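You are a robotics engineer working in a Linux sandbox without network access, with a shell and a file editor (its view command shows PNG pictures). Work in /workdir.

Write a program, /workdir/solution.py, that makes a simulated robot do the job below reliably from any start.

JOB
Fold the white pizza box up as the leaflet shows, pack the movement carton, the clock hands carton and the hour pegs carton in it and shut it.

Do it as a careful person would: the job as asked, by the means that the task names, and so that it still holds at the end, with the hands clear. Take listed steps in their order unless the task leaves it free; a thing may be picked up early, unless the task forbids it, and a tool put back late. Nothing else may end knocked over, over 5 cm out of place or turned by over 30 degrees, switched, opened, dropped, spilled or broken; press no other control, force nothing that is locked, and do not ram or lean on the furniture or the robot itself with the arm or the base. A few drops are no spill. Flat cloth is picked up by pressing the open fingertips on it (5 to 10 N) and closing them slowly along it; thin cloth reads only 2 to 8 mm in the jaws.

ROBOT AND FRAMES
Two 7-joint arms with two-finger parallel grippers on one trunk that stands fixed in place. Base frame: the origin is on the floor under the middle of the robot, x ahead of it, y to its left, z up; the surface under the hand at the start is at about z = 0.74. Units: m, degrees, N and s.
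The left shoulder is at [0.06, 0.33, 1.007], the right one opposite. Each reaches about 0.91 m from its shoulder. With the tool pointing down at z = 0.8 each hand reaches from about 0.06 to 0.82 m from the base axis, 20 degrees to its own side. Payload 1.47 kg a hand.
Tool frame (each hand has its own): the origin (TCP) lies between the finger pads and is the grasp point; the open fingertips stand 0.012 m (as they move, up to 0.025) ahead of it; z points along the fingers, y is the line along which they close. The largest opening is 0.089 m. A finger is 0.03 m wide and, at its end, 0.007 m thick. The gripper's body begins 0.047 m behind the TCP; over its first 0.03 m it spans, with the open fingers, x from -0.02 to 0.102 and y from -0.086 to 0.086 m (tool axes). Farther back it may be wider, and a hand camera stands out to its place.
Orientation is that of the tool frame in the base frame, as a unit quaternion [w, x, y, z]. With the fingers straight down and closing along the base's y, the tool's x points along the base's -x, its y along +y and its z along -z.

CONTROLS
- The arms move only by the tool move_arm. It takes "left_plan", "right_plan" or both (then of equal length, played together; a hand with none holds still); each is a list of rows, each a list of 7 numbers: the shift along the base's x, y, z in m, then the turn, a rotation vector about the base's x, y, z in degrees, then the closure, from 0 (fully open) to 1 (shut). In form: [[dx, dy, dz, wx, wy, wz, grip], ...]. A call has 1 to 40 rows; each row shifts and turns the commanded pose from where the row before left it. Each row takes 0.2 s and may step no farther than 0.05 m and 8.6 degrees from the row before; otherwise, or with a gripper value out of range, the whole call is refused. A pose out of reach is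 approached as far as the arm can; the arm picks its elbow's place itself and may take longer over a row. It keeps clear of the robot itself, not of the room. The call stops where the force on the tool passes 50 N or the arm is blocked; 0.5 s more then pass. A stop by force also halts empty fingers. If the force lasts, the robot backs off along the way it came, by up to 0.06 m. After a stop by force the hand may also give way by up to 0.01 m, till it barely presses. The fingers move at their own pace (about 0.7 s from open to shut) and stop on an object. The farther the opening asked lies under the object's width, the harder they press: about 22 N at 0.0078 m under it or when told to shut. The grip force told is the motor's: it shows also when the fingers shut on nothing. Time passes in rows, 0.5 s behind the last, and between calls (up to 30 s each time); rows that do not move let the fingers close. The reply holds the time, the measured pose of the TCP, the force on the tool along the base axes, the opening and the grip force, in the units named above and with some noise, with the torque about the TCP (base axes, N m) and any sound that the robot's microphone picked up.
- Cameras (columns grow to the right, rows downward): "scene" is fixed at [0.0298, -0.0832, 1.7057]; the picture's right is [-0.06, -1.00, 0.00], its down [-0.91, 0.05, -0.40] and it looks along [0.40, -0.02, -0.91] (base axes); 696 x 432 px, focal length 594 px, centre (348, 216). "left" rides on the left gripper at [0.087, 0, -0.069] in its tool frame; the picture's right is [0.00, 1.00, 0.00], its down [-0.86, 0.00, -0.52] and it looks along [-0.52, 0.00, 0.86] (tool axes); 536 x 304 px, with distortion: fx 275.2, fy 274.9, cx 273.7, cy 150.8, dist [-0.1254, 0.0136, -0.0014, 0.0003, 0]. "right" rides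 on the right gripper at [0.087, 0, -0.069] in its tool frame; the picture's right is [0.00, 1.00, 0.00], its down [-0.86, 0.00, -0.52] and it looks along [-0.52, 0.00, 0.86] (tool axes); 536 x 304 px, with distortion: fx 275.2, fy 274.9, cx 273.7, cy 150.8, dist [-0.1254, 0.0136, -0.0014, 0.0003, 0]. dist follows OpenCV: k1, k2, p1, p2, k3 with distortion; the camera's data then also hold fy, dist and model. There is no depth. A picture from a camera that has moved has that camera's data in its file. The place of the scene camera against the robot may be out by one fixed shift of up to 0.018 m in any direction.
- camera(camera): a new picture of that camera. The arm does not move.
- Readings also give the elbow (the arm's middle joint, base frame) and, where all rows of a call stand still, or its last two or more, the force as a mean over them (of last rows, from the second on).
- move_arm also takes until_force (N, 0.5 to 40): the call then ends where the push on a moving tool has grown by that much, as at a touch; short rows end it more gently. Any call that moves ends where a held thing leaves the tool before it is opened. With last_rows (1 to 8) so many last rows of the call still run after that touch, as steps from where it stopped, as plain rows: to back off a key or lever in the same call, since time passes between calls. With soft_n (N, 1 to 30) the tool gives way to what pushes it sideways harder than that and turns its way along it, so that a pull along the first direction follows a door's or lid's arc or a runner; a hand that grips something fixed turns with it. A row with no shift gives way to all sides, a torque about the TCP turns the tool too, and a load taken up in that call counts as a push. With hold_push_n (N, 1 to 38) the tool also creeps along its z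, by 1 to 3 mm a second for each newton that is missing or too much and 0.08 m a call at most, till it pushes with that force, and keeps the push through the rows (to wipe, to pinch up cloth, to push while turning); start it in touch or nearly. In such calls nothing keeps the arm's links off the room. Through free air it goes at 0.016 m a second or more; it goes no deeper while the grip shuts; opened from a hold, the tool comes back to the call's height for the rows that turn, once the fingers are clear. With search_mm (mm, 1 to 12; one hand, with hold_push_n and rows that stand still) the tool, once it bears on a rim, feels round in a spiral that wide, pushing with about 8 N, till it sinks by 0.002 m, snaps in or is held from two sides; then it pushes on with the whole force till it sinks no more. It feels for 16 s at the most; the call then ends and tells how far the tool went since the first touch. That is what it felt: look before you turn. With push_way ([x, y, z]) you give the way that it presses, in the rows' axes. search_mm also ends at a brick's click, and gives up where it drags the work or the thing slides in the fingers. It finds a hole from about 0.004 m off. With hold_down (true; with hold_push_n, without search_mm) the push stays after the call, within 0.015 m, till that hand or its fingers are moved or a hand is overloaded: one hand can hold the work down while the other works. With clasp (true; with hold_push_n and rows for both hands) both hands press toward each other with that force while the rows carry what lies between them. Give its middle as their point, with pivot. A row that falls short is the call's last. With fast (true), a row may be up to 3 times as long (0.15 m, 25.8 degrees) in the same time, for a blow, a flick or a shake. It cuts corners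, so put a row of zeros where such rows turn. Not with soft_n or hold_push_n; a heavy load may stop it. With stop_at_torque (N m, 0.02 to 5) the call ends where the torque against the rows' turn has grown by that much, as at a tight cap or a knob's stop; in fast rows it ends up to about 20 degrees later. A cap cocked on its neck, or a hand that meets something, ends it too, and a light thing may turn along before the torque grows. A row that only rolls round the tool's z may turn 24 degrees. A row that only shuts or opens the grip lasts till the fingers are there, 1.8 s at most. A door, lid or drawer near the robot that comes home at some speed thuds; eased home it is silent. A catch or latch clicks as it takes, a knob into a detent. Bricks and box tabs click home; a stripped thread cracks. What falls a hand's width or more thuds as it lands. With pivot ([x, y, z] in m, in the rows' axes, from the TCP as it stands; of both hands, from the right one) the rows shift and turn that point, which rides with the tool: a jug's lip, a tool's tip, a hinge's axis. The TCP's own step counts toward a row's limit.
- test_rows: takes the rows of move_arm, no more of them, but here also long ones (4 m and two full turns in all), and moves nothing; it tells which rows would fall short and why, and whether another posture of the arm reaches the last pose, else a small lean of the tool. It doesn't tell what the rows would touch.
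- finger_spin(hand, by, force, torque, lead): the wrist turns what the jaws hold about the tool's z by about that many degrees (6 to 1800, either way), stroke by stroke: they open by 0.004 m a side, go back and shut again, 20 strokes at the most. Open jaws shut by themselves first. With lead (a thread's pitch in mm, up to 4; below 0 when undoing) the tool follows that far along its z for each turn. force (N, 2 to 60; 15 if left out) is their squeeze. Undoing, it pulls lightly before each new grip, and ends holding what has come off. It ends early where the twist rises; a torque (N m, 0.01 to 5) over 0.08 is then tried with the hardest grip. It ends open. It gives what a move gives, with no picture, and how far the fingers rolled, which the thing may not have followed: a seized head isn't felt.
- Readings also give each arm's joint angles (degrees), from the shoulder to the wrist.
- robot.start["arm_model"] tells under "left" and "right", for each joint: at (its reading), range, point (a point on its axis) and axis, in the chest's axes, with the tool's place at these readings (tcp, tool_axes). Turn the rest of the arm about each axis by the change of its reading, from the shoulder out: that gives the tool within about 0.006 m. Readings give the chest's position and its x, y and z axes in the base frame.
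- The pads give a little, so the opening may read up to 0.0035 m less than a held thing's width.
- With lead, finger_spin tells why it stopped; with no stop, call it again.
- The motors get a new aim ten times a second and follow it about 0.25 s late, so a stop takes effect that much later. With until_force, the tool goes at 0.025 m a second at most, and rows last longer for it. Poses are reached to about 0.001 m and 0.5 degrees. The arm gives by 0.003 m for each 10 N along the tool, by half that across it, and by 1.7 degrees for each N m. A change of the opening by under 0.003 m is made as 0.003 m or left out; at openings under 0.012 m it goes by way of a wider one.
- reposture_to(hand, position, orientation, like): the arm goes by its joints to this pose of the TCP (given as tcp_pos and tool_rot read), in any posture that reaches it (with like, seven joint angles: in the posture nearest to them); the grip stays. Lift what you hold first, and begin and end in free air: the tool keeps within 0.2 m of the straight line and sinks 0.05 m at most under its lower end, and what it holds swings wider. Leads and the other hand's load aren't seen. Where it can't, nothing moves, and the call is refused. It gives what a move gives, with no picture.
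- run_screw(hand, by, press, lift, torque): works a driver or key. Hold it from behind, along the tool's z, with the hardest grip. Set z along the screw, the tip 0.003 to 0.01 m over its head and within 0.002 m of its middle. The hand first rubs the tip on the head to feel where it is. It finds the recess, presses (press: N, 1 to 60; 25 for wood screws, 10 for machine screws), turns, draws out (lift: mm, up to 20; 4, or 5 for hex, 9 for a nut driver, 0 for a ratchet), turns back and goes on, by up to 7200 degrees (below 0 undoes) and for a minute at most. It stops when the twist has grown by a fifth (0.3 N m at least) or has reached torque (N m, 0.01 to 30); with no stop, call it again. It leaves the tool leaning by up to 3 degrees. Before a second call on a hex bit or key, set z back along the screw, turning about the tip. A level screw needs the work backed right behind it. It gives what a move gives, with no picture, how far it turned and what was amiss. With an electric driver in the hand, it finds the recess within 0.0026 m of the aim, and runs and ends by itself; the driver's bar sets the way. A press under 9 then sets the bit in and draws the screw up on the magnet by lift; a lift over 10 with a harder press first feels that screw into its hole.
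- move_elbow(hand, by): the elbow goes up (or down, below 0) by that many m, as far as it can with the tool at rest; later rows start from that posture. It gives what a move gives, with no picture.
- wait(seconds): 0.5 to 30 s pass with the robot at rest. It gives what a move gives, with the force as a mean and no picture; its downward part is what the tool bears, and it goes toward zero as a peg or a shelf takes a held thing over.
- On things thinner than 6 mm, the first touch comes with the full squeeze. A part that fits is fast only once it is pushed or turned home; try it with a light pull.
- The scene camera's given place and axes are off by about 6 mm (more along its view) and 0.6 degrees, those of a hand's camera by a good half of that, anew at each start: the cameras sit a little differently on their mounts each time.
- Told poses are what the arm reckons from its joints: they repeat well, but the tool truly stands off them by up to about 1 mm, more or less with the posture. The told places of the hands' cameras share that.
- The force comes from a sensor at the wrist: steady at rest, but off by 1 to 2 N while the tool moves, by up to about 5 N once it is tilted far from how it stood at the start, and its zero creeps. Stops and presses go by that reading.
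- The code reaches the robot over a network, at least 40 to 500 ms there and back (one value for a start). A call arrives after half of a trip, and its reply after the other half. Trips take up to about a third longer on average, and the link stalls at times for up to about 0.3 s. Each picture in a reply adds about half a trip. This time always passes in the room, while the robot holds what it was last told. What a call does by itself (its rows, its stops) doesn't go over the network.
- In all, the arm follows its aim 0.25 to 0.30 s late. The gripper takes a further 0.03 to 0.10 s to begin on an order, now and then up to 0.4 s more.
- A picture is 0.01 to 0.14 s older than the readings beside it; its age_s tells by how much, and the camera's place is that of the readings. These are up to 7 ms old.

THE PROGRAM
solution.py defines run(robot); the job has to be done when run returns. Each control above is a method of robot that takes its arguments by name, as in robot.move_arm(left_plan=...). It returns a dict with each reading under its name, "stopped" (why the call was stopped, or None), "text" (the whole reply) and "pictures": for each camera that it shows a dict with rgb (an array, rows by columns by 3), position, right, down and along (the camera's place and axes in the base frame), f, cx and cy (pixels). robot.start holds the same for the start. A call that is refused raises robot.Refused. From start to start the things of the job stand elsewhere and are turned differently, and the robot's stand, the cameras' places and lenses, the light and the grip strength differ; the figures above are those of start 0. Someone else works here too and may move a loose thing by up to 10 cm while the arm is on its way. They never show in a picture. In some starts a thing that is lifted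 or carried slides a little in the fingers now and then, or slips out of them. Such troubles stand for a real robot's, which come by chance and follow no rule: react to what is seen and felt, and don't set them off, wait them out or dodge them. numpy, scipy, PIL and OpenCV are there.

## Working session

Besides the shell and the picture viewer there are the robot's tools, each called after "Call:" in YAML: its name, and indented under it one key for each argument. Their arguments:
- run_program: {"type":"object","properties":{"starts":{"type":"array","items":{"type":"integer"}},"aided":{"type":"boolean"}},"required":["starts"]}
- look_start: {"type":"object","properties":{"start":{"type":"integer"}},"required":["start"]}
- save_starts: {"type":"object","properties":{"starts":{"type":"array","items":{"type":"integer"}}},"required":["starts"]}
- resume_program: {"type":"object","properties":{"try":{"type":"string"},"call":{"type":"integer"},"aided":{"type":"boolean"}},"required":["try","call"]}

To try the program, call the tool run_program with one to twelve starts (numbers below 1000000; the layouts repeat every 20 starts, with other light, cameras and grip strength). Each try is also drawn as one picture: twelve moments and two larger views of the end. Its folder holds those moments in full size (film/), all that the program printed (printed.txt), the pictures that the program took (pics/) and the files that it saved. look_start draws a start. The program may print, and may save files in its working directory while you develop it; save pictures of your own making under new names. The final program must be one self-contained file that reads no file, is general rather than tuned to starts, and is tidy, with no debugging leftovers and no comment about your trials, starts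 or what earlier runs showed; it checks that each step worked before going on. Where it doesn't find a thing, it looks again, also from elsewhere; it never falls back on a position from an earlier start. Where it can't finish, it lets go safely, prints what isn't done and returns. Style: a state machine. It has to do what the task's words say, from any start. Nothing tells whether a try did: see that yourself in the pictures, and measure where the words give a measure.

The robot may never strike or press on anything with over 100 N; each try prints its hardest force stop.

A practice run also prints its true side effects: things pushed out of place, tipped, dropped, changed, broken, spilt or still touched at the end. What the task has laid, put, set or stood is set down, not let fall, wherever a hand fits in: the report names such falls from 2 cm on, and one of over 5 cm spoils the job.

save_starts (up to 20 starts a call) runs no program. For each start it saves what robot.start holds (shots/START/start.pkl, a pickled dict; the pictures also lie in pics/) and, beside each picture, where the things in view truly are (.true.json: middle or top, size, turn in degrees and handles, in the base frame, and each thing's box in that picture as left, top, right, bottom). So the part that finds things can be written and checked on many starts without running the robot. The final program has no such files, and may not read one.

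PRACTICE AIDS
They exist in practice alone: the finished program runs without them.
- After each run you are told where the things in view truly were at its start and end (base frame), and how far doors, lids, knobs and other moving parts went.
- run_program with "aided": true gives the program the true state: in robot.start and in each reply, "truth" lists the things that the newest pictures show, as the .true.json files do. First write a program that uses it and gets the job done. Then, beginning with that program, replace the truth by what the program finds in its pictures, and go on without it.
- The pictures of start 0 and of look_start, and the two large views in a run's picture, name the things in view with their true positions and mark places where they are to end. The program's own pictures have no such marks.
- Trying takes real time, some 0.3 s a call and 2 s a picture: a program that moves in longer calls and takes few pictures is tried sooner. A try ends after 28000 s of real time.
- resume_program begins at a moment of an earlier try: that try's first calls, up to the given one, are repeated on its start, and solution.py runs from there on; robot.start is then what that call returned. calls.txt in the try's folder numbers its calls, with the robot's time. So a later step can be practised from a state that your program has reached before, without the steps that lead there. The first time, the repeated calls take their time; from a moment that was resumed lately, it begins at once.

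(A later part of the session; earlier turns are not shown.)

```bash
cd /workdir; cat src/f_hand.py src/g_plan.py
```

```text
# ---------------------------------------------------------------- moving a hand

JOINT_STIFFNESS = vec(1500, 1500, 1000, 1000, 1000, 800, 800)
TOOL_GIVE = vec(0.15, 0.15, 0.3)


class Hand:
    """One arm. play() takes poses in world axes; everything else is in the box's axes."""

    def __init__(self, job, name):
        self.job, self.name = job, name
        self.model = job.robot.start["arm_model"][name]
        self.chest = vec(*job.robot.start["chest position"]) * 1000 - TABLE
        self.shoulder = self.chest + vec(*self.model["point"][1]) * 1000
        self.side = np.sign(self.shoulder[1])
        self.mount = np.zeros(8)
        self.opening = min(self.told.opening, FULL_OPENING)
        self.holding = False

    def reading(self, key):
        return np.array(self.job.reply[f"{self.name}_{key}"], float)

    @property
    def told(self):
        axes = Rotation.from_quat(np.roll(self.reading("tool_rot"), -1)).as_matrix()
        return Pose(self.reading("tcp_pos") * 1000 - TABLE, axes, float(self.reading("width")) * 1000)

    @property
    def now(self):
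        return self.told.shifted(vec(*self.mount[6:], 0))

    def is_near(self, pose):
        return (np.linalg.norm(pose.tcp - self.now.tcp) < 12 and pose.opening == self.opening
                and np.linalg.norm(turn_of(pose.axes @ self.now.axes.T)) < 4)

    def joints(self):
        """A point on each joint's axis and that axis, as the arm stands."""
        axes, origin, points, ways = np.eye(3), self.chest, [], []
        for angle, at, point, axis in zip(self.reading("joint angles"), self.model["at"],
                                          np.array(self.model["point"]) * 1000, unit(np.array(self.model["axis"]))):
            points.append(axes @ point + origin)
            ways.append(axes @ axis)
            axes = axes @ turn(axis, angle - at)
            origin = points[-1] - axes @ point
        return np.array(points), np.array(ways)

    def balls(self):
        points = self.joints()[0]
        return arm_balls(*self.now, points[5], points[3])

    def roll(self):
        aside = (self.joints()[0][5] - self.now.tcp) @ self.now.axes
        return math.degrees(math.atan2(-aside[1], -aside[0]))

    def bearing(self, point):
        return math.degrees(math.atan2(point[1] - self.shoulder[1], point[0] - self.shoulder[0]))

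    def compliance(self):
        """The mm that the tool gives for each N on it, in world axes."""
        points, ways = self.joints()
        levers, axes = np.cross(ways, self.now.tip() - points).T, self.now.axes
        return 1.05 * ((levers / JOINT_STIFFNESS) @ levers.T / 1000 + (axes * TOOL_GIVE) @ axes.T)

    def world_aim(self):
        """The commanded pose: where the tool would stand if nothing pushed it."""
        force = self.reading("force")
        bend = self.compliance() @ force if np.linalg.norm(force) > 1.6 else 0
        return self.now.shifted(-bend).opened(self.opening)

    def play(self, poses, step=40, swing=8, start=None, carrying=False, **options):
        """Move through poses in rows of at most step mm and swing degrees, as steps from start if
        that is given. True if the move ended at a touch that was asked for."""
        last, rows = start or self.world_aim(), []
        for pose in poses:
            shift, rotation = pose.tcp - last.tcp, turn_of(pose.axes @ last.axes.T)
            count = max(1, math.ceil(max(np.linalg.norm(shift) / step, np.linalg.norm(rotation) / swing) - 1e-6))
            grip = np.clip(1 - pose.opening / FULL_OPENING, 0, 1)
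            rows += [[*map(float, [*shift / count / 1000, *rotation / count, grip])]] * count
            last = pose
        self.opening, self.holding = last.opening, options.get("hold_down", False)
        while rows:
            reply = self.job.call("move_arm", **{f"{self.name}_plan": rows[:40]}, **options)
            stopped = reply["stopped"] or ""
            for key in reply:
                if "out of reach" in key:
                    self.job.planner.wariness += 15 * ("other arm" in reply[key])
                    raise Trouble(f"the {self.name} hand fell short in {reply[key]}")
            if "as was asked" in stopped:
                return True
            if stopped and (carrying or "left the tool" not in stopped):
                raise Trouble(stopped)
            rows = rows[int(re.search(r"row (\d+)", stopped).group(1)) if stopped else 40:]
        return False

    @property
    def place(self):
        return self.job.box.place

    @property
    def pose(self):
        return self.now.in_local(self.place)

    @property
    def aim(self):
        return self.world_aim().in_local(self.place)

    @property
    def force(self):
        return self.reading("force") @ turn(Z, self.place[2])

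    def give(self, force):
        axes = turn(Z, self.place[2])
        return axes.T @ self.compliance() @ axes @ force

    def move(self, poses, start=None, push=None, **options):
        """Move through poses; with push, the hand also creeps on till it pushes with that force."""
        if push is not None:
            options.update(hold_push_n=float(np.linalg.norm(push)),
                           push_way=[*map(float, turn(Z, self.place[2]) @ unit(push))])
        return self.play([pose.in_world(self.place) for pose in poses],
                         start=start and start.in_world(self.place), **options)

    def shift(self, by, **options):
        return self.move([self.aim.shifted(by)], **options)

    def lower_to(self, pose):
        """Come down to a pose that should be in free air, ready to stop on anything in the way."""
        for _ in range(2):
            if not self.move([pose], step=10, until_force=6):
                return
        raise Trouble(f"the {self.name} hand met something on its way down")

    def touch_down(self, pose, force=3, step=3):
        """Feel for the surface that the hand should meet at a pose. A moving arm may read a force
        in free air, so a touch well above the pose only counts if it comes again and again."""
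        for _ in range(4):
            if not self.move([pose.shifted(-9 * Z)], step=step, until_force=force):
                raise Trouble(f"the {self.name} hand felt nothing under it")
            if self.pose.tcp[2] < pose.tcp[2] + 2:
                return
        raise Trouble(f"the {self.name} hand met something on its way down")

    def come_down_on(self, pose):
        self.move([withdrawn(pose, 65)])
        self.lower_to(withdrawn(pose, 18))
        self.touch_down(pose, force=4, step=4)

    def hold(self, pose, force):
        """Press the box down with the fingertips and keep pressing."""
        self.come_down_on(pose)
        way = -unit(self.give(Z))
        self.move([self.aim] * 4, push=-force * way[2] * way, hold_down=True)

    def lift_off(self):
        """Take the push off before drawing back, so that nothing is dragged along."""
        pose = self.now.opened(self.opening)
        self.play([pose, pose, pose.shifted(8 * Z), withdrawn(pose.shifted(8 * Z))])

    def retreat(self):
        """Let go of whatever the hand was doing, and take it up out of the way."""
        if self.holding:
            self.lift_off()
        elif self.now.tip()[2] < HOVER - 10:
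            pose = self.now.opened(self.opening)
            if self.opening < self.now.opening - 3:
                pose = pose.opened(min(self.now.opening + 12, FULL_OPENING))
                self.play([pose] * 3)
            self.play([raised(pose)], step=15)

    def view(self):
        picture = self.job.robot.camera(camera=self.name)["pictures"][self.name]
        balls = np.vstack([np.column_stack([hand.balls(), RADII]) for hand in self.job.hands])
        return View(picture, self.mount, balls, self.job.around)


# ---------------------------------------------------------------- choosing hands, places and routes

AMPLE = 24
HOVER = 125
Choice = namedtuple("Choice", "hand poses cost detail")
Plan = namedtuple("Plan", "score margin place work hold")


def raised(pose, height=HOVER):
    return pose.shifted(Z * max(0, height - pose.tip()[2]))


def withdrawn(pose, height=HOVER):
    """A pose drawn back along the fingers till their tips are that high."""
    return pose.shifted(pose.axes[:, 2] / pose.axes[2, 2] * max(0, height - pose.tip()[2]))


def sweep(start, goal, twist):
    """Poses from start to goal that roll about the tool's axis by about that twist."""
    tilt = np.cross(start.axes[:, 2], goal.axes[:, 2])
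    angle = math.degrees(math.atan2(np.linalg.norm(tilt), start.axes[:, 2] @ goal.axes[:, 2]))
    rest = (turn(unit(tilt), angle) @ start.axes).T @ goal.axes
    twist += wrap(math.degrees(math.atan2(rest[1, 0], rest[0, 0])) - twist)
    count = math.ceil(max(np.linalg.norm(goal.tcp - start.tcp) / 45, math.hypot(angle, twist) / 7.9, 1))
    return [Pose(start.tcp + (goal.tcp - start.tcp) * share,
                 turn(unit(tilt), angle * share) @ start.axes @ turn(Z, twist * share), goal.opening)
            for share in np.arange(1, count + 1) / count]


class Planner:
    """Judges poses by their margin: the mm by which they keep clear of limits and obstacles."""

    def __init__(self, job):
        self.job = job
        self.wariness = 0  # further mm that the arms keep between them

    def margins(self, hand, poses, places=np.zeros((1, 3)), passing=False):
        """For poses in box axes, at each place of the box: margins, and the arm's balls."""
        turns = np.array([turn(Z, yaw) for yaw in places[:, 2]])
        tcps, axes, openings = map(np.array, zip(*poses))
        tcps = tcps @ turns.transpose(0, 2, 1) + (places * (1, 1, 0))[:, None]
        axes = turns[:, None] @ axes
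        wrist, elbow, _, slack = arm_posture(hand.shoulder, tcps, axes, 180 if passing else 145)
        balls = arm_balls(tcps, axes, np.broadcast_to(openings, slack.shape), wrist, elbow)
        gaps = [np.linalg.norm((balls - other.shoulder)[..., :2], axis=-1) - 65 for other in self.job.hands]
        gaps = [np.where(np.arange(len(RADII)) < HAND, gap, 1e3) for gap in gaps]
        if self.job.around:
            leaflet, low = self.job.around.room(balls)
            on_table = np.where(balls[..., 2] < 15, balls[..., 0] - self.job.around.edge + 20, 1e3)
            gaps += [leaflet, low + 14, on_table]
        return np.minimum(slack + 20 * passing, (np.minimum.reduce(gaps) - RADII).min(-1)), balls

    def reach(self, hand, poses):
        """The margin of poses in world axes, whatever lies on the table."""
        tcps, axes, _ = map(np.array, zip(*poses))
        return arm_posture(hand.shoulder, tcps, axes)[3].min()

    def clearance(self, hand, pose):
        """The margin of a pose in world axes, with the other hand where it is."""
        margins, balls = self.margins(hand, [pose])
        return min(margins.min(), *(arm_gap(balls, other.balls()).min() for other in self.job.hands if other is not hand))

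    def margins_of(self, choices, places):
        return np.column_stack([self.margins(c.hand, c.poses, places)[0].min(1) for c in choices])

    def best_at(self, place, works, holds):
        """The best way to work, and to hold with the other hand, with the box at this place."""
        best = Plan(-np.inf, -np.inf, place, None, None)
        for worker in self.job.hands:
            options = [hold for hold in holds if hold.hand is not worker]
            if options:
                poses = [pose for hold in options for pose in hold.poses]
                held, held_balls = self.margins(options[0].hand, poses, place[None])
                held, costs = held.reshape(len(options), -1).min(1), vec(*(hold.cost for hold in options))
                held_balls = held_balls.reshape(len(options), -1, len(RADII), 3)
            for work in (work for work in works if work.hand is worker):
                margin, balls = self.margins(worker, work.poses, place[None])
                margin, hold, cost = min(margin.min(), AMPLE), None, work.cost
                if holds:
                    useful = np.flatnonzero(np.minimum(held, margin) - costs - cost > best.score) if options else []
                    if not len(useful):
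                        continue
                    gaps = arm_gap(held_balls[useful], balls).reshape(len(useful), -1).min(1) - self.wariness
                    both = np.minimum(np.minimum(held[useful], gaps), margin)
                    k = (both - costs[useful]).argmax()
                    margin, hold, cost = both[k], options[useful[k]], cost + costs[useful[k]]
                if margin - cost > best.score:
                    best = Plan(margin - cost, margin, place, work, hold)
        return best

    def free_places(self):
        """Places to which the box can slide straight without meeting anything or tipping."""
        box, around = self.job.box, self.job.around
        outline = box.but(place=(0, 0, 0)).points()[::3]

        def room(place):
            leaflet, low = around.room(to_world(place, outline))
            return min(leaflet.min(), low.min())

        least = min(room(box.place) - 1, 6)
        places = []
        for place in itertools.product(np.arange(110, 310, 15) + around.edge, range(-380, 60, 20), range(-24, 25, 8)):
            change = place - box.place
            change[2] = wrap(change[2])
            if (to_world(place, -140 * Y)[0] > around.edge + 90 and room(place) > 12
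                    and all(room(box.place + share * change) > least for share in (0.1, 0.25, 0.5, 0.75))):
                places.append(place)
        return np.array(places).reshape(-1, 3)

    def best(self, works, holds):
        """The best plan, with the box where it lies if that is good enough."""
        here = self.job.box.place
        best = self.best_at(here, works, holds)
        places = self.free_places() if best.margin < 8 else []
        if len(places):
            trouble = 6 + np.linalg.norm((places - here) * (1, 1, 3), axis=1) / 40
            bounds = (self.margins_of(works, places).clip(max=AMPLE) - [w.cost for w in works]).max(1) - trouble
            for i in np.argsort(-bounds)[:250]:
                if bounds[i] <= best.score or best.margin > 18:
                    break
                plan = self.best_at(places[i], works, holds)
                if plan.score - trouble[i] > best.score:
                    best = plan._replace(score=plan.score - trouble[i])
        return best

    def route(self, hand, start, roll, goal, other_balls):
        """Margin and poses of the best way from start to goal, high over the box."""
        tallest = max(outline[:, 2].max() for outline in self.job.box.outlines()) if self.job.box else 0
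        height = max(HOVER - 15, tallest + 40)
        first, last = raised(start, height), raised(goal, height)
        twist = roll - arm_posture(hand.shoulder, *last[:2])[2]
        routes = [sweep(first, last, twist)]
        for via in (vec(400, last.tcp[1], height + 70), vec(420, hand.side * 300, height + 90)):
            there, turned = (Pose(via, turn(Z, hand.bearing(via) - hand.bearing(end.tcp)) @ end.axes, end.opening)
                             for end in (first, last))
            routes.append(sweep(first, there, 0) + sweep(there, turned, twist) + sweep(turned, last, 0))
        judged = []
        for cost, poses in enumerate(routes):
            poses = [first, *poses, goal]
            margins, balls = self.margins(hand, poses, passing=True)
            margin = min(margins.min(), arm_gap(balls, other_balls).min(), AMPLE)
            judged.append((margin - 5 * cost, poses))
        return max(judged, key=lambda entry: entry[0])

    def routes(self, goals):
        """Moves, one hand at a time, that bring hands to their goals (world axes); a hand that is
        in the way goes aside first."""
        left, right = self.job.hands
        rests = {hand: self.job.rest_pose(hand) for hand in self.job.hands if not hand.holding}
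        best = (-np.inf, [])
        for aside in ([], [left], [right], [left, right], [right, left]):
            if best[0] > 10 or any(hand not in rests for hand in aside):
                continue
            for order in itertools.permutations(goals):
                state = {hand: (hand.world_aim(), hand.roll(), hand.balls()) for hand in self.job.hands}
                score, moves = AMPLE, []
                for hand, goal in [(hand, rests[hand]) for hand in aside] + [(hand, goals[hand]) for hand in order]:
                    margin, poses = self.route(hand, *state[hand][:2], goal, state[right if hand is left else left][2])
                    wrist, elbow, roll, _ = arm_posture(hand.shoulder, *goal[:2])
                    state[hand] = (goal, roll, arm_balls(*goal, wrist, elbow))
                    score = min(score, margin)
                    moves.append((hand, poses))
                if score - 2 * len(aside) > best[0]:
                    best = (score - 2 * len(aside), moves)
        if best[0] < -30:
            raise Trouble("there is no clear way for the hands")
        return best[1]
```

```bash
cd /workdir; cat src/d_vision.py src/e_scene.py src/c_arm.py
```

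```text
# ---------------------------------------------------------------- pictures

WOOD = vec(1, 0.81, 0.62)


class View:
    """One picture of a hand camera. All pictures of that camera share its mount: its error
    against the hand (a shift and a turn in camera axes), then the arm's error in x and y."""

    def __init__(self, picture, mount, balls, around=None):
        self.rgb = picture["rgb"].astype(np.float32)
        self.mount = mount
        self.position = vec(*picture["position"]) * 1000 - TABLE
        self.axes = np.array([picture[key] for key in ("right", "down", "along")])
        self.focal = vec(picture["f"], picture.get("fy", picture["f"]))
        self.centre = vec(picture["cx"], picture["cy"])
        self.dist = vec(*picture.get("dist", [0] * 5))
        self.clear = self.clear_of(balls, around)
        self.red = self.rgb[..., 0].copy()
        self.rgb /= self.colour_cast()
        self.pale = self.rgb[..., 2] - np.float32(WOOD[2]) * self.red

    def colour_cast(self):
        """The colour of white in this picture, judged by the wood, which is its brownest part."""
        lit = self.rgb[(self.red > 50) & (self.clear > 0)][::7]
        shares = lit[:, 1:] / lit[:, :1]
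        brown = shares[(shares[:, 1] < 0.76) & (shares[:, 0] > 0.65) & (shares[:, 0] < 0.92)]
        wood = np.median(brown, 0) if len(brown) > 300 else WOOD[1:]
        return np.float32([1, *(wood / WOOD[1:])])

    def clear_of(self, balls, around):
        """1 where neither the robot nor the leaflet stands in the picture."""
        height, width = self.rgb.shape[:2]
        pixels = np.mgrid[1.5:width:4, 1.5:height:4].T
        rays = unit(self.rays(pixels.reshape(-1, 2)))
        offsets, radii = balls[:, :3] - self.position, balls[:, 3]
        ahead = rays @ offsets.T
        outside = np.linalg.norm(offsets, axis=1) > radii + 5
        hidden = ((dot(offsets, offsets) - ahead ** 2 < radii ** 2) & (ahead > 0) & outside).any(1)
        if around:
            hidden |= around.leaflet_hit(self.position, rays)
        small = cv2.erode((~hidden).reshape(pixels.shape[:2]).astype(np.float32), np.ones((3, 3)))
        clear = cv2.resize(small, (width, height), interpolation=cv2.INTER_NEAREST)
        clear[:4] = clear[-4:] = clear[:, :4] = clear[:, -4:] = 0
        return clear

    @property
    def eye(self):
        return self.position + self.mount[:3] @ self.axes + vec(*self.mount[6:], 0)

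    def rays(self, pixels):
        flat = cv2.undistortPoints(((pixels - self.centre) / self.focal)[:, None], np.eye(3), self.dist)
        return np.column_stack([flat[:, 0], np.ones(len(pixels))]) @ turn_by(self.mount[3:6]) @ self.axes

    def project(self, points):
        """Pixels of world points; those far outside the view come out far outside the picture."""
        seen = (points - self.eye) @ (turn_by(self.mount[3:6]) @ self.axes).T
        depth = np.maximum(seen[..., 2], 1e-3)
        x, y = np.clip(seen[..., 0] / depth, -1.8, 1.8), np.clip(seen[..., 1] / depth, -1.8, 1.8)
        k1, k2, p1, p2, k3 = self.dist
        r2 = x * x + y * y
        gain = np.where(r2 < 3, 1 + k1 * r2 + k2 * r2 ** 2 + k3 * r2 ** 3, 2)
        return self.centre + self.focal * np.stack(
            [x * gain + 2 * p1 * x * y + p2 * (r2 + 2 * x * x),
             y * gain + p1 * (r2 + 2 * y * y) + 2 * p2 * x * y], -1)


def sample(image, pixels):
    """Values of an image at a table of pixels; 0 outside."""
    if not pixels.size:
        return np.zeros(pixels.shape[:-1] + image.shape[2:])
    return cv2.remap(image, pixels.astype(np.float32), None, cv2.INTER_LINEAR)


# ---------------------------------------------------------------- fitting the box to pictures

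Edges = namedtuple("Edges", "panels flat pixels normals")


def expected_edges(view, box):
    """Points of the box's outline where this view should show white card next to brown: cut
    edges, and creases against the table. Normals point from the white to the brown."""
    axes = box.frames()[0][SAMPLE_PANEL]
    face, out = axes[:, :, 2], np.einsum("nij,nj->ni", axes, SAMPLE_OUT)
    sight = box.points() - view.eye
    pixel = np.linalg.norm(sight, axis=1) / view.focal[0]
    sight = unit(sight)
    across = unit(np.cross(sight, np.cross(face, out)))
    cut_shows = SAMPLE_CUT & (dot(out, sight) < 0) & (abs(dot(face, across)) * 2 * HALF_CARD > 1.5 * pixel)
    toward_eye = -np.sign(dot(face, sight))
    rows = np.concatenate([np.arange(len(face)), np.flatnonzero(cut_shows)])
    sides = np.concatenate([toward_eye, -toward_eye[cut_shows]])
    panels, cut_shows, across, pixel = SAMPLE_PANEL[rows], cut_shows[rows], across[rows], pixel[rows, None]
    flat = SAMPLE_POINT[rows] + Z * HALF_CARD * sides[:, None]
    points = box.points(panels, flat)
    brown = across * np.sign(np.where(cut_shows, -sides * dot(face[rows], across),
                                      dot(out[rows], across)))[:, None]
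    pixels = view.project(points)
    keep = sample(view.clear, pixels[None])[0] > 0.99
    panels, flat, points, pixels, brown, pixel, cut_shows = (
        a[keep] for a in (panels, flat, points, pixels, brown, pixel, cut_shows))
    blocked = box.hits(view.eye, points, grow=2)
    blocked[np.arange(len(panels)), panels] = np.inf
    keep = ((blocked.min(1) > -1) & np.isfinite(box.hits(view.eye, points - brown * 4 * pixel).min(1))
            & (cut_shows | np.isinf(box.hits(view.eye, points + brown * 4 * pixel).min(1))))
    tangents = view.project(points + np.cross(brown, unit(points - view.eye))) - pixels
    normals = unit(tangents[:, ::-1] * (1, -1))
    normals *= np.sign(dot(normals, view.project(points + brown) - pixels))[:, None]
    return Edges(panels[keep], flat[keep], pixels[keep], normals[keep])


def match_edges(view, edges, reach):
    """How many pixels along its normal each expected edge is seen, and whether it is seen."""
    steps = np.arange(-reach - 3, reach + 3.25, 0.5)
    lines = edges.pixels[:, None] + steps[:, None] * edges.normals[:, None]
    aside = (edges.normals[:, ::-1] * (1.5, -1.5))[:, None]
    pale = sum(sample(view.pale, lines + k * aside) for k in (-1, 0, 1)) / 3
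    white = sum(pale[:, k:len(steps) - 10 + k] for k in range(4)) / 4
    brown = sum(pale[:, 10 - k:len(steps) - k] for k in range(4)) / 4
    steps, rows = steps[5:-5], np.arange(len(lines))
    drop = (white - brown) * (sample(view.clear, lines[:, 5:-5]) > 0.99)
    best = (drop * np.exp(-0.5 * (steps / (reach + 1)) ** 2))[:, 1:-1].argmax(1) + 1
    before, peak, after = (drop[rows, best + k] for k in (-1, 0, 1))
    finer = np.clip((after - before) / np.maximum(2 * (2 * peak - before - after), 1e-3), -1, 1)
    red = sample(view.red, lines)[rows, best]
    seen = (peak > 3 + 0.08 * red) & (peak > 0.35 * white[rows, best]) & (peak >= 0.97 * np.maximum(before, after))
    return steps[best] + 0.5 * finer, seen


def edge_tally(views, box, reach=1.5):
    """Per panel, how many edge points the views should show and how many they do."""
    expected, found = np.zeros((2, len(NAMES)))
    for view in views:
        edges = expected_edges(view, box)
        np.add.at(expected, edges.panels, 1)
        np.add.at(found, edges.panels, match_edges(view, edges, reach)[1])
    return expected, found


def fit_box(views, box, doubts, reaches=(12, 7, 4, 2.5, 2.5), drift=30, mounts=()):
    """The box that fits the views best, and how unsure its place and angles remain. doubts says
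    by how many degrees creases may differ from the belief, drift by how many mm the place may.
    Given mounts are fitted too."""
    names = list(doubts)
    known = 3 + len(names)
    prior = np.concatenate([box.place, [box.angles[name] for name in names], np.zeros(8 * len(mounts))])
    sigma = np.concatenate([[drift, drift, drift / 3], list(doubts.values()), [4, 4, 6, 0.4, 0.4, 0.4, 1, 1] * len(mounts)])
    values = np.concatenate([prior[:known], *mounts])

    def guess(values):
        for mount, part in zip(mounts, values[known:].reshape(-1, 8)):
            mount[:] = part
        return box.but(zip(names, values[3:known]), values[:3])

    def misses(values):
        trial = guess(values)
        return np.concatenate([dot(view.project(trial.points(edges.panels, edges.flat)) - edges.pixels,
                                   edges.normals) - offsets for view, edges, offsets in matches])

    for reach in reaches:
        matches = []
        for view in views:
            edges = expected_edges(view, guess(values))
            offsets, seen = match_edges(view, edges, reach)
            matches.append((view, Edges(*(a[seen] for a in edges)), offsets[seen]))
        miss = misses(values)
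        slopes = np.column_stack([(misses(values + 0.01 * e) - miss) / 0.01 for e in np.eye(len(values))])
        step = np.zeros(len(values))
        for scale in (reach, reach / 2, reach / 4, reach / 4):
            weights = 0.2 / (1 + ((miss + slopes @ step) / max(scale, 0.7)) ** 2) ** 2
            stiffness = (slopes.T * weights) @ slopes + np.diag(sigma ** -2.0)
            step = np.linalg.solve(stiffness, (prior - values) / sigma ** 2 - (slopes.T * weights) @ miss)
        values = values + step
    spread = np.sqrt(np.diag(np.linalg.inv(stiffness)))
    return guess(values), dict(zip(["x", "y", "yaw", *names], spread))


def agreement(views, box):
    """Grows with every expected edge that the views show and falls with every one they lack."""
    expected, found = edge_tally(views, box, 2.5)
    return found.sum() - 0.4 * expected.sum()


def share_seen(views, box):
    expected, found = edge_tally(views, box, 2.5)
    return found.sum() / max(expected.sum(), 30)


def read_box(views, box, guesses):
    """The box as the views show it, near where it was and with its creases as they were or as
    in one of the guesses, and its lead over the guesses that differ much from it. None if the
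    views do not show it there."""
    doubts = ({name: 3 for name, angle in box.angles.items() if angle}
              | {name: 8 for guess in guesses for name in guess})
    best, score = None, -np.inf
    for drift, reaches, need in ((1.6, (5, 3), 0), (30, (10, 6, 3), 5), (30, (28, 18, 10, 6, 3), 5)):
        placed = fit_box(views, box, {}, reaches, drift)[0]
        start = placed if need else box
        likely = sorted((placed.but(guess) for guess in [{}, *guesses]), key=lambda guess: -agreement(views, guess))
        for guess in likely[:3]:
            fit = fit_box(views, start.but(guess.angles), doubts, (5, 3, 2.5), 2 if need else drift)[0]
            if agreement(views, fit) - need > score:
                best, score = fit, agreement(views, fit) - need
        if share_seen(views, best) > 0.85:
            break
    if share_seen(views, best) < 0.55:
        return None, 0
    rivals = [agreement(views, rival) for rival in map(best.but, guesses) if rival.differs_from(best)]
    return best, agreement(views, best) - max(rivals, default=-np.inf)
# ---------------------------------------------------------------- the table and what is on it

CELL = 4.0
MAP_CORNER = vec(60, -900)
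MAP_POINTS = np.dstack([*np.mgrid[60:1000:CELL, -900:700:CELL], np.zeros((235, 400))])
LEAFLET_HALF, LEAFLET_HEIGHT, LEAFLET_DEPTH, LEAFLET_LEAN = 210, 265, 195, 27
CLUTTER_HEIGHT = 36


def cells(points):
    """Map pixels (column, row) of world points."""
    return ((points[..., :2] - MAP_CORNER) / CELL)[..., ::-1]


def table_map(views):
    """Seen from above: 1 where something lies, -1 where any view shows bare wood, else 0."""
    wood, seen = np.zeros((2, *MAP_POINTS.shape[:2]), bool)
    for view in views:
        pixels = view.project(MAP_POINTS)
        clear, rgb = sample(view.clear, pixels) > 0.99, sample(view.rgb, pixels)
        red, green = rgb[..., 0], rgb[..., 1]
        wood |= clear & (sample(view.pale, pixels) < 0.17 * red) & (green > 0.7 * red) & (red > 25)
        seen |= clear
    return np.where(wood, -1, seen).astype(np.float32)


def near_edge(covered):
    """The x at which the wood begins."""
    wood = (covered[:, abs(MAP_POINTS[0, :, 1]) < 500] < 0).mean(1)
    begins = np.convolve(wood, np.repeat([1, -1], 8), "valid")[:90].argmax() + 7.5
    return MAP_CORNER[0] + CELL * begins


def stencil(outlines, shape, shift=0):
    mask = np.zeros(shape, np.uint8)
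    for outline in outlines:
        corners = np.round((cells(outline) + shift) * 16).astype(np.int32)
        cv2.fillConvexPoly(mask, cv2.convexHull(corners), 1, shift=4)
    return mask


def best_place(covered, outlines, yaws, unknown=()):
    """Score (up to 2) and place at which outlines fit the map best: covered inside, bare
    around. Nothing counts within the unknown outlines."""
    half = int(max(np.linalg.norm(outline[:, :2], axis=1).max() for outline in outlines) / CELL) + 6
    padded, shape = np.pad(covered, half), (2 * half + 1,) * 2
    shift = half - cells(np.zeros(3))
    best = (-np.inf, None)
    for yaw in yaws:
        inside, left_out = (stencil([to_world((0, 0, yaw), outline) for outline in group], shape, shift)
                            for group in (outlines, unknown))
        around = cv2.dilate(inside, np.ones((9, 9))) & ~inside & ~left_out
        pattern = (inside / inside.sum() - around / around.sum()).astype(np.float32)
        _, score, _, (column, row) = cv2.minMaxLoc(cv2.matchTemplate(padded, pattern, cv2.TM_CCORR))
        if score > best[0]:
            best = (score, vec(*MAP_POINTS[row, column, :2], wrap(yaw)))
    return best


def rectangle(x0, x1, half):
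    return np.array([(x0, -half, 0), (x1, -half, 0), (x1, half, 0), (x0, half, 0)], float)


def find_box(views, box):
    """The box, folded as believed, wherever it lies now; None if it is not in the views."""
    covered = table_map(views)
    covered[MAP_POINTS[..., 0] < near_edge(covered)] = 0
    score, place = best_place(covered, box.but(place=(0, 0, 0)).outlines(), range(0, 360, 3))
    return box.but(place=place) if score > 1.1 else None


class Surroundings:
    """What hands and box have to keep clear of: table edge, leaflet and low things."""

    def __init__(self, views, box):
        covered = table_map(views)
        self.edge = near_edge(covered)
        own = cv2.dilate(stencil(box.outlines(), covered.shape), np.ones((5, 5))) > 0
        covered[own | (MAP_POINTS[..., 0] < self.edge + 8)] = -1
        score, self.leaflet = best_place(covered, [rectangle(0, 40, LEAFLET_HALF)], np.arange(-30, 31, 1.5),
                                         unknown=[rectangle(20, 80, LEAFLET_HALF + 40)])
        if score < 1.3:
            raise Trouble("the leaflet is not in view")
        clutter = cv2.morphologyEx((covered > 0).astype(np.uint8), cv2.MORPH_OPEN, np.ones((3, 3)))
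        clutter = cv2.morphologyEx(clutter, cv2.MORPH_CLOSE, np.ones((13, 13)))
        self.free = CELL * (cv2.distanceTransform(1 - clutter, cv2.DIST_L2, 5) - 0.5)

    def leaflet_hit(self, eye, rays):
        start, ways = to_local(self.leaflet, eye), rays @ turn(Z, self.leaflet[2])
        face = vec(-cos(LEAFLET_LEAN), 0, sin(LEAFLET_LEAN))
        far = -(start @ face) / (ways @ face - 1e-9)
        _, aside, height = (start + far[:, None] * ways).T
        return (far > 0) & (abs(aside) < LEAFLET_HALF) & (height > 0) & (height < LEAFLET_HEIGHT)

    def room(self, points):
        """How far points are from the leaflet and from the low things."""
        depth, aside, height = np.moveaxis(to_local(self.leaflet, points), -1, 0)
        face = height * sin(LEAFLET_LEAN) - depth * cos(LEAFLET_LEAN)
        beyond = np.stack([face, abs(aside) - LEAFLET_HALF, height - LEAFLET_HEIGHT, depth - LEAFLET_DEPTH])
        leaflet = np.linalg.norm(beyond.clip(0), axis=0) + np.minimum(beyond.max(0), 0)
        column, row = np.moveaxis(np.round(cells(points)).astype(int), -1, 0)
        free = self.free[row.clip(0, self.free.shape[0] - 1), column.clip(0, self.free.shape[1] - 1)]
        return leaflet, np.hypot(free.clip(0), (height - CLUTTER_HEIGHT).clip(0))


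# ---------------------------------------------------------------- the cartons

Carton = namedtuple("Carton", "name size channel spot")
CARTONS = [Carton("clock hands carton", vec(105, 32, 16), 0, vec(-57, -4, 90)),
           Carton("hour pegs carton", vec(75, 42, 18), 1, vec(28, -38, 0)),
           Carton("movement carton", vec(58, 58, 22), 2, vec(30, 28, 90))]
Sighting = namedtuple("Sighting", "place floor misfit")
WAYS_ROUND = np.array([heading(angle)[:2] for angle in range(0, 360, 10)])


def carton_corners(carton, place, floor):
    corners = np.array(list(itertools.product((-0.5, 0.5), (-0.5, 0.5), (0, 1)))) * carton.size
    return to_world(place, corners) + floor * Z


def carton_outlines(view, carton):
    """Outlines (pixels) of the whole patches of the carton's colour that carry a pale label."""
    rgb = cv2.GaussianBlur(view.rgb, (0, 0), 0.7) + 3
    red, green, blue = np.moveaxis(rgb, -1, 0)
    mask = [(red > 1.5 * green) & (red > 1.5 * blue),
            (green > 1.18 * red) & (green > 1.11 * blue),
            (blue > 1.3 * red) & (blue > 1.13 * green)][carton.channel] & (rgb.max(-1) > 22)
    mask = cv2.morphologyEx(mask.astype(np.uint8), cv2.MORPH_CLOSE, np.ones((3, 3)))
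    outlines = []
    for contour in cv2.findContours(mask, cv2.RETR_EXTERNAL, cv2.CHAIN_APPROX_SIMPLE)[0]:
        hull = cv2.convexHull(contour)
        inside = cv2.fillConvexPoly(np.zeros_like(mask), hull, 1) > 0
        if inside.sum() > 300 and view.clear[inside].min() > 0:
            label = inside & (mask == 0) & (rgb.min(-1) > 0.6 * rgb.max(-1))
            if label.sum() > 0.12 * inside.sum():
                outlines.append(hull[:, 0].astype(float))
    return outlines


def fit_carton(view, carton, outline, floor):
    """Where the carton lies flat on a floor of that height if the outline is its own."""
    reaches = (outline @ WAYS_ROUND.T).max(0) + 0.5
    rays = view.rays(outline)
    seen = view.eye + rays * ((floor + 0.6 * carton.size[2] - view.eye[2]) / rays[:, 2:])
    (x, y), (length, width), yaw = cv2.minAreaRect(seen[:, :2].astype(np.float32))

    def misses(values):
        corners, blur = view.project(carton_corners(carton, values[:3], floor)), values[3]
        return np.append((corners @ WAYS_ROUND.T).max(0) - reaches - blur, 3 * (blur - 0.7))

    fit = least_squares(misses, [x, y, yaw + 90 * (width > length), 0.7], loss="soft_l1")
    return Sighting(fit.x[:3], floor, np.sqrt(np.mean(fit.fun ** 2)))


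def find_carton(views, carton, floors=(0, 3, 12)):
    """The best sighting of a carton lying flat, or None."""
    sightings = [fit_carton(view, carton, outline, floor) for view in views
                 for outline in carton_outlines(view, carton) for floor in floors]
    return min((s for s in sightings if s.misfit < 2.5), key=lambda s: s.misfit, default=None)


# ---------------------------------------------------------------- the arms' shape and reach

UPPER_ARM, FOREARM, FOREARM_BEND = 297.7, 351.1, 12.75
WRIST_BACK, WRIST_ASIDE = 247, 76
HAND_BALLS = np.array([(0, 28, -92, 38), (0, -28, -92, 38), (0, 0, -135, 44), (0, 0, -185, 44),
                       (0, 0, -235, 48), (90, 0, -80, 30), (55, 0, -120, 24)], float)
FINGER_BALLS = np.array([(4, -8, 17), (6, -30, 18), (18, -55, 18), (18, -78, 20)], float)
RADII = np.concatenate([FINGER_BALLS[:, 2], FINGER_BALLS[:, 2], HAND_BALLS[:, 3],
                        [45, 54, 46, 46, 48, 52, 56, 62]])
FINGERS, CAMERA_BALL, HAND = 8, 13, 15


def arm_posture(shoulder, tcp, axes, most_roll=145):
    """Wrist and elbow of an arm with its elbow up, the roll of its last joint, and the mm by
    which the arm is from being stretched, folded up or bent too far at the wrist."""
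    along = axes[..., 2]
    back = tcp - WRIST_BACK * along
    across = unit(np.cross(Z, back - shoulder))
    aside = unit(np.cross(across, along))
    wrist = back + WRIST_ASIDE * aside
    span = np.linalg.norm(wrist - shoulder, axis=-1)
    way = unit(wrist - shoulder)
    ahead = np.clip((span ** 2 + UPPER_ARM ** 2 - FOREARM ** 2) / (2 * span), -UPPER_ARM, UPPER_ARM)
    up = unit(Z - way * way[..., 2:])
    elbow = shoulder + way * ahead[..., None] + up * np.sqrt(UPPER_ARM ** 2 - ahead ** 2)[..., None]
    forearm = unit(wrist - elbow)
    bend = np.degrees(np.arctan2(-dot(forearm, aside), dot(forearm, along))) + FOREARM_BEND
    roll = np.degrees(np.arctan2(-dot(aside, axes[..., 1]), -dot(aside, axes[..., 0])))
    slack = np.minimum.reduce([UPPER_ARM + FOREARM - 8 - span, span - 160, 2 * (most_roll - abs(roll)),
                               2 * (bend + 25), np.linalg.norm((wrist - shoulder)[..., :2], axis=-1) - 140])
    return wrist, elbow, roll, slack


def arm_balls(tcp, axes, opening, wrist, elbow):
    """Centres of the balls (see RADII) that stand for fingers, hand, camera, wrist and forearm."""
    opening = np.asarray(opening, float)[..., None]
    aside, ahead = opening / 2 + FINGER_BALLS[:, 0], finger_reach(opening) + FINGER_BALLS[:, 1]
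    fingers = [np.stack([0 * aside, s * aside, ahead], -1) for s in (1, -1)]
    hand = np.broadcast_to(HAND_BALLS[:, :3], opening.shape[:-1] + (len(HAND_BALLS), 3))
    local = np.concatenate([*fingers, hand], -2)
    motor = wrist + 50 * unit(np.cross(axes[..., 2], wrist - tcp))
    shares = np.linspace(0, 1, len(RADII) - HAND - 1)[:, None]
    forearm = wrist[..., None, :] * (1 - shares) + elbow[..., None, :] * shares
    return np.concatenate([tcp[..., None, :] + local @ np.swapaxes(axes, -1, -2), motor[..., None, :], forearm], -2)


def arm_gap(balls, others):
    """Least gap between two arms, for every pairing of their postures."""
    a, b = balls.reshape(-1, 3), others.reshape(-1, 3)
    squares = dot(a, a)[:, None] + dot(b, b) - 2 * a @ b.T
    gaps = np.sqrt(squares.clip(0)).reshape(-1, len(RADII), len(b) // len(RADII), len(RADII))
    return (gaps - RADII[:, None, None] - RADII).min((1, 3))
```

```bash
cd /workdir; cat dev/hook.py dev/build.py dev/x_a.py dev/log.sh dev/v2.py dev/ed.py
```

```text
# ================================================================ DEV HOOK
import pickle, base64, time, traceback, zlib
np.set_printoptions(precision=1, suppress=True, linewidth=220)
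_LOG=[]
def log(*a):
    if not _LOG: _LOG.append(open('log.txt','w'))
    _LOG[0].write(' '.join(str(x) for x in a)+'\n'); _LOG[0].flush()
_print=print
def print(*a): log('PRINT',*a); _print(*a)
def _name(n): return n.replace('white pizza box ','').replace('left','far').replace('right','near').replace('lid wing','wing').replace('lid flap','flap')
def _short(n): return ''.join(w[0] for w in n.split()) if ' ' in n and n!='far wing' else {'far wing':'fwi'}.get(n,n)
class Spy:
    def __init__(s,robot):
        s.r=robot; s.start=robot.start; s.Refused=robot.Refused; s.n=OPT.get('call',0); s.T={}; s.fresh={}; s.job=None; s.t=0; s.looks=0
        if 'left_tcp_pos' not in s.start: s.start={**s.start,**robot.wait(seconds=0.5)}; s.n+=1
    def __getattr__(s,m):
        def f(**k):
            rep=getattr(s.r,m)(**k); s.n+=1
            for t in rep.get('truth') or []:
                s.T[_name(t['name'])]=t; s.fresh[_name(t['name'])]=t
            if m=='camera': return rep
            s.t=rep.get('time',s.t)
            job=s.job; job.reply=rep
            fr=[x.name for x in traceback.extract_stack()[:-1] if x.name not in('call','play','move','shift','f')][-1]
            t=f"  [{s.n}] {s.t:.0f} {fr}"
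            for h in job.hands:
                if h.name+'_plan' in k or (m!='move_arm' and h.now.tip()[2]<100):
                    p,F=(h.pose,h.force) if job.box else (h.now,h.reading('force'))
                    t+=f" {h.name[0]}{p.tip()} F{F} w{p.opening:.0f}"
            if rep.get('stopped'): t+=' STOP '+('touch' if 'as was asked' in rep['stopped'] else rep['stopped'][:200])
            for key in rep:
                if 'heard' in key or 'reach' in key: t+=f' {key}={rep[key]}'
            if fr!='fly' or 'STOP' in t or 'reach' in t: log(t)
            return rep
        return f
def true_box(spy,belief):
    ang={n:float(spy.T[n]['now']) for n in NAMES[1:] if n in spy.T}
    b=Box((0,0,0),belief.angles|ang); ns=[n for n in NAMES[1:] if n in spy.fresh]
    if len(ns)<3: return None
    A=b.points(np.array([NAMES.index(n) for n in ns]),np.array([PANELS[n].hinge for n in ns]))[:,:2]
    B=np.array([spy.fresh[n]['pivot'][:2] for n in ns])*1000
    w=np.array([0.05 if 'wing' in n or 'ear' in n else 1 for n in ns])[:,None]
    am,bm=(A*w).sum(0)/w.sum(),(B*w).sum(0)/w.sum(); a,c=(A-am)*w,B-bm
    yaw=math.degrees(math.atan2((a[:,0]*c[:,1]-a[:,1]*c[:,0]).sum(),(a*c).sum()))
    return b.but(place=vec(*(bm-turn(Z,yaw)[:2,:2]@am),yaw))
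_View=View.__init__
def _vi(self,picture,mount,balls,around=None):
    _View(self,picture,mount,balls,around); p=dict(picture); p['rgb']=cv2.imencode('.png',p['rgb'])[1]; self.raw=(p,mount,balls,around and around.leaflet)
View.__init__=_vi
_view=Hand.view
def _hv(self):
    spy=self.job.robot
    if getattr(spy,'lastview',-9)!=spy.n: spy.fresh={}
    v=_view(self); spy.lastview=spy.n; return v
Hand.view=_hv
_read=read_box
def report(spy,box,tb,names):
    d=box.place-tb.place
    return f"err {d[0]:.1f} {d[1]:.1f} {wrap(d[2]):.2f} "+' '.join(f"{_short(n)} {box.angles[n]:.0f}/{tb.angles[n]:.0f}" for n in NAMES[1:] if n in names or abs(box.angles[n]-tb.angles[n])>4)
def read_box(views,box,guesses):
    spy=SPY[0]; t=time.process_time(); got,lead=_read(views,box,guesses); names=guesses[0] if guesses else []; t=time.process_time()-t
    tb=true_box(spy,got or box) if spy.T else None
    pickle.dump(dict(views=[v.raw for v in views],box=(box.place,box.angles),guesses=guesses,true=tb and (tb.place,tb.angles),T=spy.fresh,got=got and (got.place,got.angles)),open(f'look_{spy.n:04d}.pkl','wb'))
    if got is None: log(f' LOOK {spy.n} FAILED')
    else: log(f' LOOK {spy.n} seen {share_seen(views,got):.2f}'+(f' lead {lead:.0f}' if guesses else '')+f' moved {got.place-box.place}',report(spy,got,tb,names) if tb else ' '.join(f"{_short(n)} {got.angles[n]:.0f}" for n in names))
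    return (tb,99) if OPT.get('truth') and tb else (got,lead)
_fit=fit_box
def fit_box(views,box,*a,**k):
    r=_fit(views,box,*a,**k)
    if k.get('mounts'):
        spy=SPY[0]; pickle.dump(dict(views=[v.raw for v in views],box=(box.place,box.angles),T=spy.T),open(f'survey_{spy.n:04d}.pkl','wb'))
        log(' SEEN',[tuple(int(x.sum()) for x in edge_tally([v],r[0],2.5))[::-1] for v in views])
    return r
_fc=find_carton
def find_carton(views,carton,floors=(0,3,12)):
    s=_fc(views,carton,floors); spy=SPY[0]; t=spy.T.get(carton.name)
    pickle.dump(dict(views=[v.raw for v in views],carton=carton.name,floors=floors,T=spy.fresh),open(f'carton_{spy.n:04d}.pkl','wb'))
    log(' CARTON',spy.n,carton.name,s and f'{s.place} floor {s.floor:.1f} misfit {s.misfit:.2f}',t and f"true {np.array(t['centre'])*1000-TABLE} {t['yaw']} {t['tilt']}"); return s
_best=Planner.best
def _describe(c):
    if c is None: return '-'
    p=c.poses[-1]; z=p.axes[:,2]
    return f"{c.hand.name} cam{math.degrees(math.atan2(p.axes[1,0],p.axes[0,0])):.0f} lean{math.degrees(math.acos(min(1,-z[2]))):.0f}@{math.degrees(math.atan2(-z[1],-z[0])):.0f} {p.tip().round()}"
def _b(self,works,holds,*a,**k):
    t=time.process_time(); p=_best(self,works,holds,*a,**k)
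    log(f" PLAN margin {p.margin:.0f} box {self.job.box.place}",'' if p.place is self.job.box.place else f'-> {p.place}','work',_describe(p.work),'hold',_describe(p.hold),f'{time.process_time()-t:.1f}s'); return p
Planner.best=_b
SPY=[]
_init=Job.__init__
def _ji(self,robot):
    spy=Spy(robot); SPY.append(spy); spy.job=self; _init(self,spy)
    if OPT.get('state'):
        s=pickle.loads(zlib.decompress(base64.b64decode(OPT['state'])))
        self.box=Box(*s['box']); self.around=Surroundings.__new__(Surroundings); self.around.__dict__=s['around']; self.around.free=self.around.free.astype(np.float32)
        self.cartons={k:Sighting(*v) for k,v in s['cartons'].items()}; spy.T=s['T']
        for h,m,o in zip(self.hands,s['mounts'],s['openings']): h.mount[:]=m; h.opening=o
        STATES[:]=STATES[s['index']:]
    if 'last' in OPT: STATES[:]=[x for x in STATES if _ALL.index(x.name)<=OPT['last']]
Job.__init__=_ji
_ALL=[s.name for s in STATES]
def save_state(job,index):
    a=dict(job.around.__dict__); a['free']=np.round(a['free'].clip(-4,120)).astype(np.int8)
    pickle.dump(dict(index=index,call=job.robot.n,time=job.robot.t,box=(job.box.place,job.box.angles),around=a,cartons={k:tuple(v) for k,v in job.cartons.items()},T=job.robot.T,
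                     mounts=[h.mount for h in job.hands],openings=[h.opening for h in job.hands],start={k:v for k,v in job.robot.start.items() if k not in('pictures','truth','text')}),open(f'state_{index:02d}.pkl','wb'))
_attempt=attempt
def attempt(job,state):
    i=_ALL.index(state.name); spy=job.robot
    log(f'STATE {i} {state.name} try {job.tries} call {spy.n} t {spy.t:.0f} {time.strftime("%H:%M:%S")}')
    try: ok=_attempt(job,state)
    except BaseException: log(traceback.format_exc()); raise
    if i==0 and job.box and job.around:
        tb=true_box(spy,job.box) if spy.T else None
        log(' SURVEY',job.box.place,tb and report(spy,job.box,tb,[]),'edge',job.around.edge,'leaflet',job.around.leaflet,*[h.mount for h in job.hands])
    if ok: save_state(job,i+1)
    else:
        log('FAILED',state.name)
        if job.tries>=OPT.get('tries',9): job.tries=99
    return ok

def peek(job,names,cams=('scene','left','right'),tag=''):
    spy=job.robot; spy.fresh={}
    for c in cams:
        spy.camera(camera=c)
        if all(n in spy.fresh for n in names): break
    log('   TRUE',tag,*(f"{_short(n)} {spy.fresh[n]['now']:.0f}" if n in spy.fresh else f'{_short(n)} ?' for n in names))
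def sync(job):
    spy=job.robot; spy.fresh={}
    for c in ('scene','left','right'): spy.camera(camera=c)
    job.box=true_box(spy,job.box) or job.box
STRIP=['front wall','wall top','inner wall','near side','far side','near front ear','far front ear']
#!/usr/bin/env python3
# build.py final | build.py [truth=1] [last=N] [tries=N] [resume=RUN:INDEX] [extra=file]
import sys,glob,pickle,base64,zlib
src=''.join(open(f).read().rstrip()+'\n\n\n' for f in sorted(glob.glob('/workdir/src/*.py'))).rstrip()+'\n'
if sys.argv[1:]!=['final']:
    opt={k:v for k,v in (a.split('=') for a in sys.argv[1:])}
    extra=opt.pop('extra',None)
    if 'resume' in opt:
        run,i=opt.pop('resume').split(':'); d=glob.glob(f'/workdir/runs/{run}*')[0]
        s=pickle.load(open(f'{d}/state_{int(i):02d}.pkl','rb')); s.pop('start')
        print('resume',d.split('/')[-1],'call',s['call'],'time',s['time'],[l for l in open(d+'/calls.txt') if l.split()[0]==str(s['call'])])
        opt=dict(call=s['call'])|{k:int(v) for k,v in opt.items()}|dict(state=base64.b64encode(zlib.compress(pickle.dumps(s))).decode())
    else: opt={k:int(v) for k,v in opt.items()}
    src+=f'\nOPT={opt!r}\n'+open('/workdir/dev/hook.py').read()+(open(extra).read() if extra else '')
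compile(src,'solution.py','exec'); open('/workdir/solution.py','w').write(src)

def run(robot):
    job=Job(robot); hand=job.hands[0]; job.hands[1].holding=True; hand.opening=62
    job.box=job.box.but(place=vec(447.9,-136.9,8.2)); strip=Strip(91.5*Y,Y,101.1,-1)
    print(hand.pose.axes, strip.axes(0)); peek(job,STRIP)
    hand.move([Pose.of_tip((0, 175, height), strip.axes(0), 0) for height in (130, 65)])
    hand.move([strip.curl_pose(wall, ramp(wall, (40, 80), (25, 42))) for wall in np.linspace(42, 89, 8)]); peek(job,STRIP)
    ks=np.linspace(42, 174, 28)[1:]
    for i in range(0,27,3):
        hand.move([strip.curl_pose(89, knee) for knee in ks[i:i+3]]); peek(job,STRIP,tag=f'{ks[i+2]:.0f}')
#!/bin/bash
# log.sh RUNPREFIX [grep-v pattern]
cd /workdir; for d in runs/$1*; do echo "== $d"; if [ "$2" = "s" ]; then grep -v '^  \[' $d/log.txt; else cat $d/log.txt; fi | sed 's/\[ */[/g; s/  */ /g; s/ \]/]/g' | cut -c1-${3:-200}; done
import sys,glob,pickle,time
for f in sorted(glob.glob('/workdir/src/*.py')): exec(open(f).read())
np.set_printoptions(precision=1,suppress=True,linewidth=200)
def views_of(d):
    out=[]
    for p,m,b,*l in d['views']:
        a=None
        if l and l[0] is not None: a=Surroundings.__new__(Surroundings); a.leaflet=l[0]
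        p=dict(p); p['rgb']=cv2.imdecode(p['rgb'],1); out.append(View(p,m,b,a))
    return out
def load(run,n,kind='look'):
    d=pickle.load(open(glob.glob(f'/workdir/runs/{run}*/{kind}_{n:04d}.pkl')[0],'rb')); return d,views_of(d)
def draw(view,box,sc=1.5,lines=False):
    im=cv2.resize((view.rgb*(0.55+0.45*view.clear[...,None]))[...,::-1].clip(0,255).astype(np.uint8),None,fx=sc,fy=sc,interpolation=cv2.INTER_CUBIC)
    if box is None: return im
    e=expected_edges(view,box); o,s=match_edges(view,e,2.5)
    for p,k in zip(e.pixels,s): cv2.circle(im,tuple(np.round(((p+.5)*sc-.5)*4).astype(int)),5,(0,255,0) if k else (0,0,255),-1,cv2.LINE_AA,2)
    return im
def sheet(ims,cols,f='/workdir/v/a.png'):
    H=max(a.shape[0] for a in ims); W=max(a.shape[1] for a in ims); S=np.zeros(((len(ims)+cols-1)//cols*H,cols*W,3),np.uint8)
    for i,a in enumerate(ims): S[i//cols*H:i//cols*H+a.shape[0],i%cols*W:i%cols*W+a.shape[1]]=a
    cv2.imwrite(f,S)
if __name__=='__main__':
    ims=[]
    for a in sys.argv[1:]:
        run,n,*w=a.split(':'); d,vs=load(run,int(n)); w=w[0] if w else 'got'
        for v in vs:
            im=draw(v,Box(*d[w]) if d.get(w) else None); cv2.putText(im,a,(4,14),0,0.5,(0,255,255),1); ims.append(im)
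    sheet(ims,2)
import glob
def sub(f,a,b):
    f=glob.glob(f'/workdir/src/{f}*.py')[0] if len(f)==1 else f
    s=open(f).read(); assert s.count(a)>=1,(f,a); open(f,'w').write(s.replace(a,b,1))
def between(f,a,b,new):
    """replace from marker a up to (not including) marker b"""
    f=glob.glob(f'/workdir/src/{f}*.py')[0] if len(f)==1 else f
    s=open(f).read(); i=s.index(a); j=s.index(b,i+1) if b else len(s); open(f,'w').write(s[:i]+new+s[j:])
```

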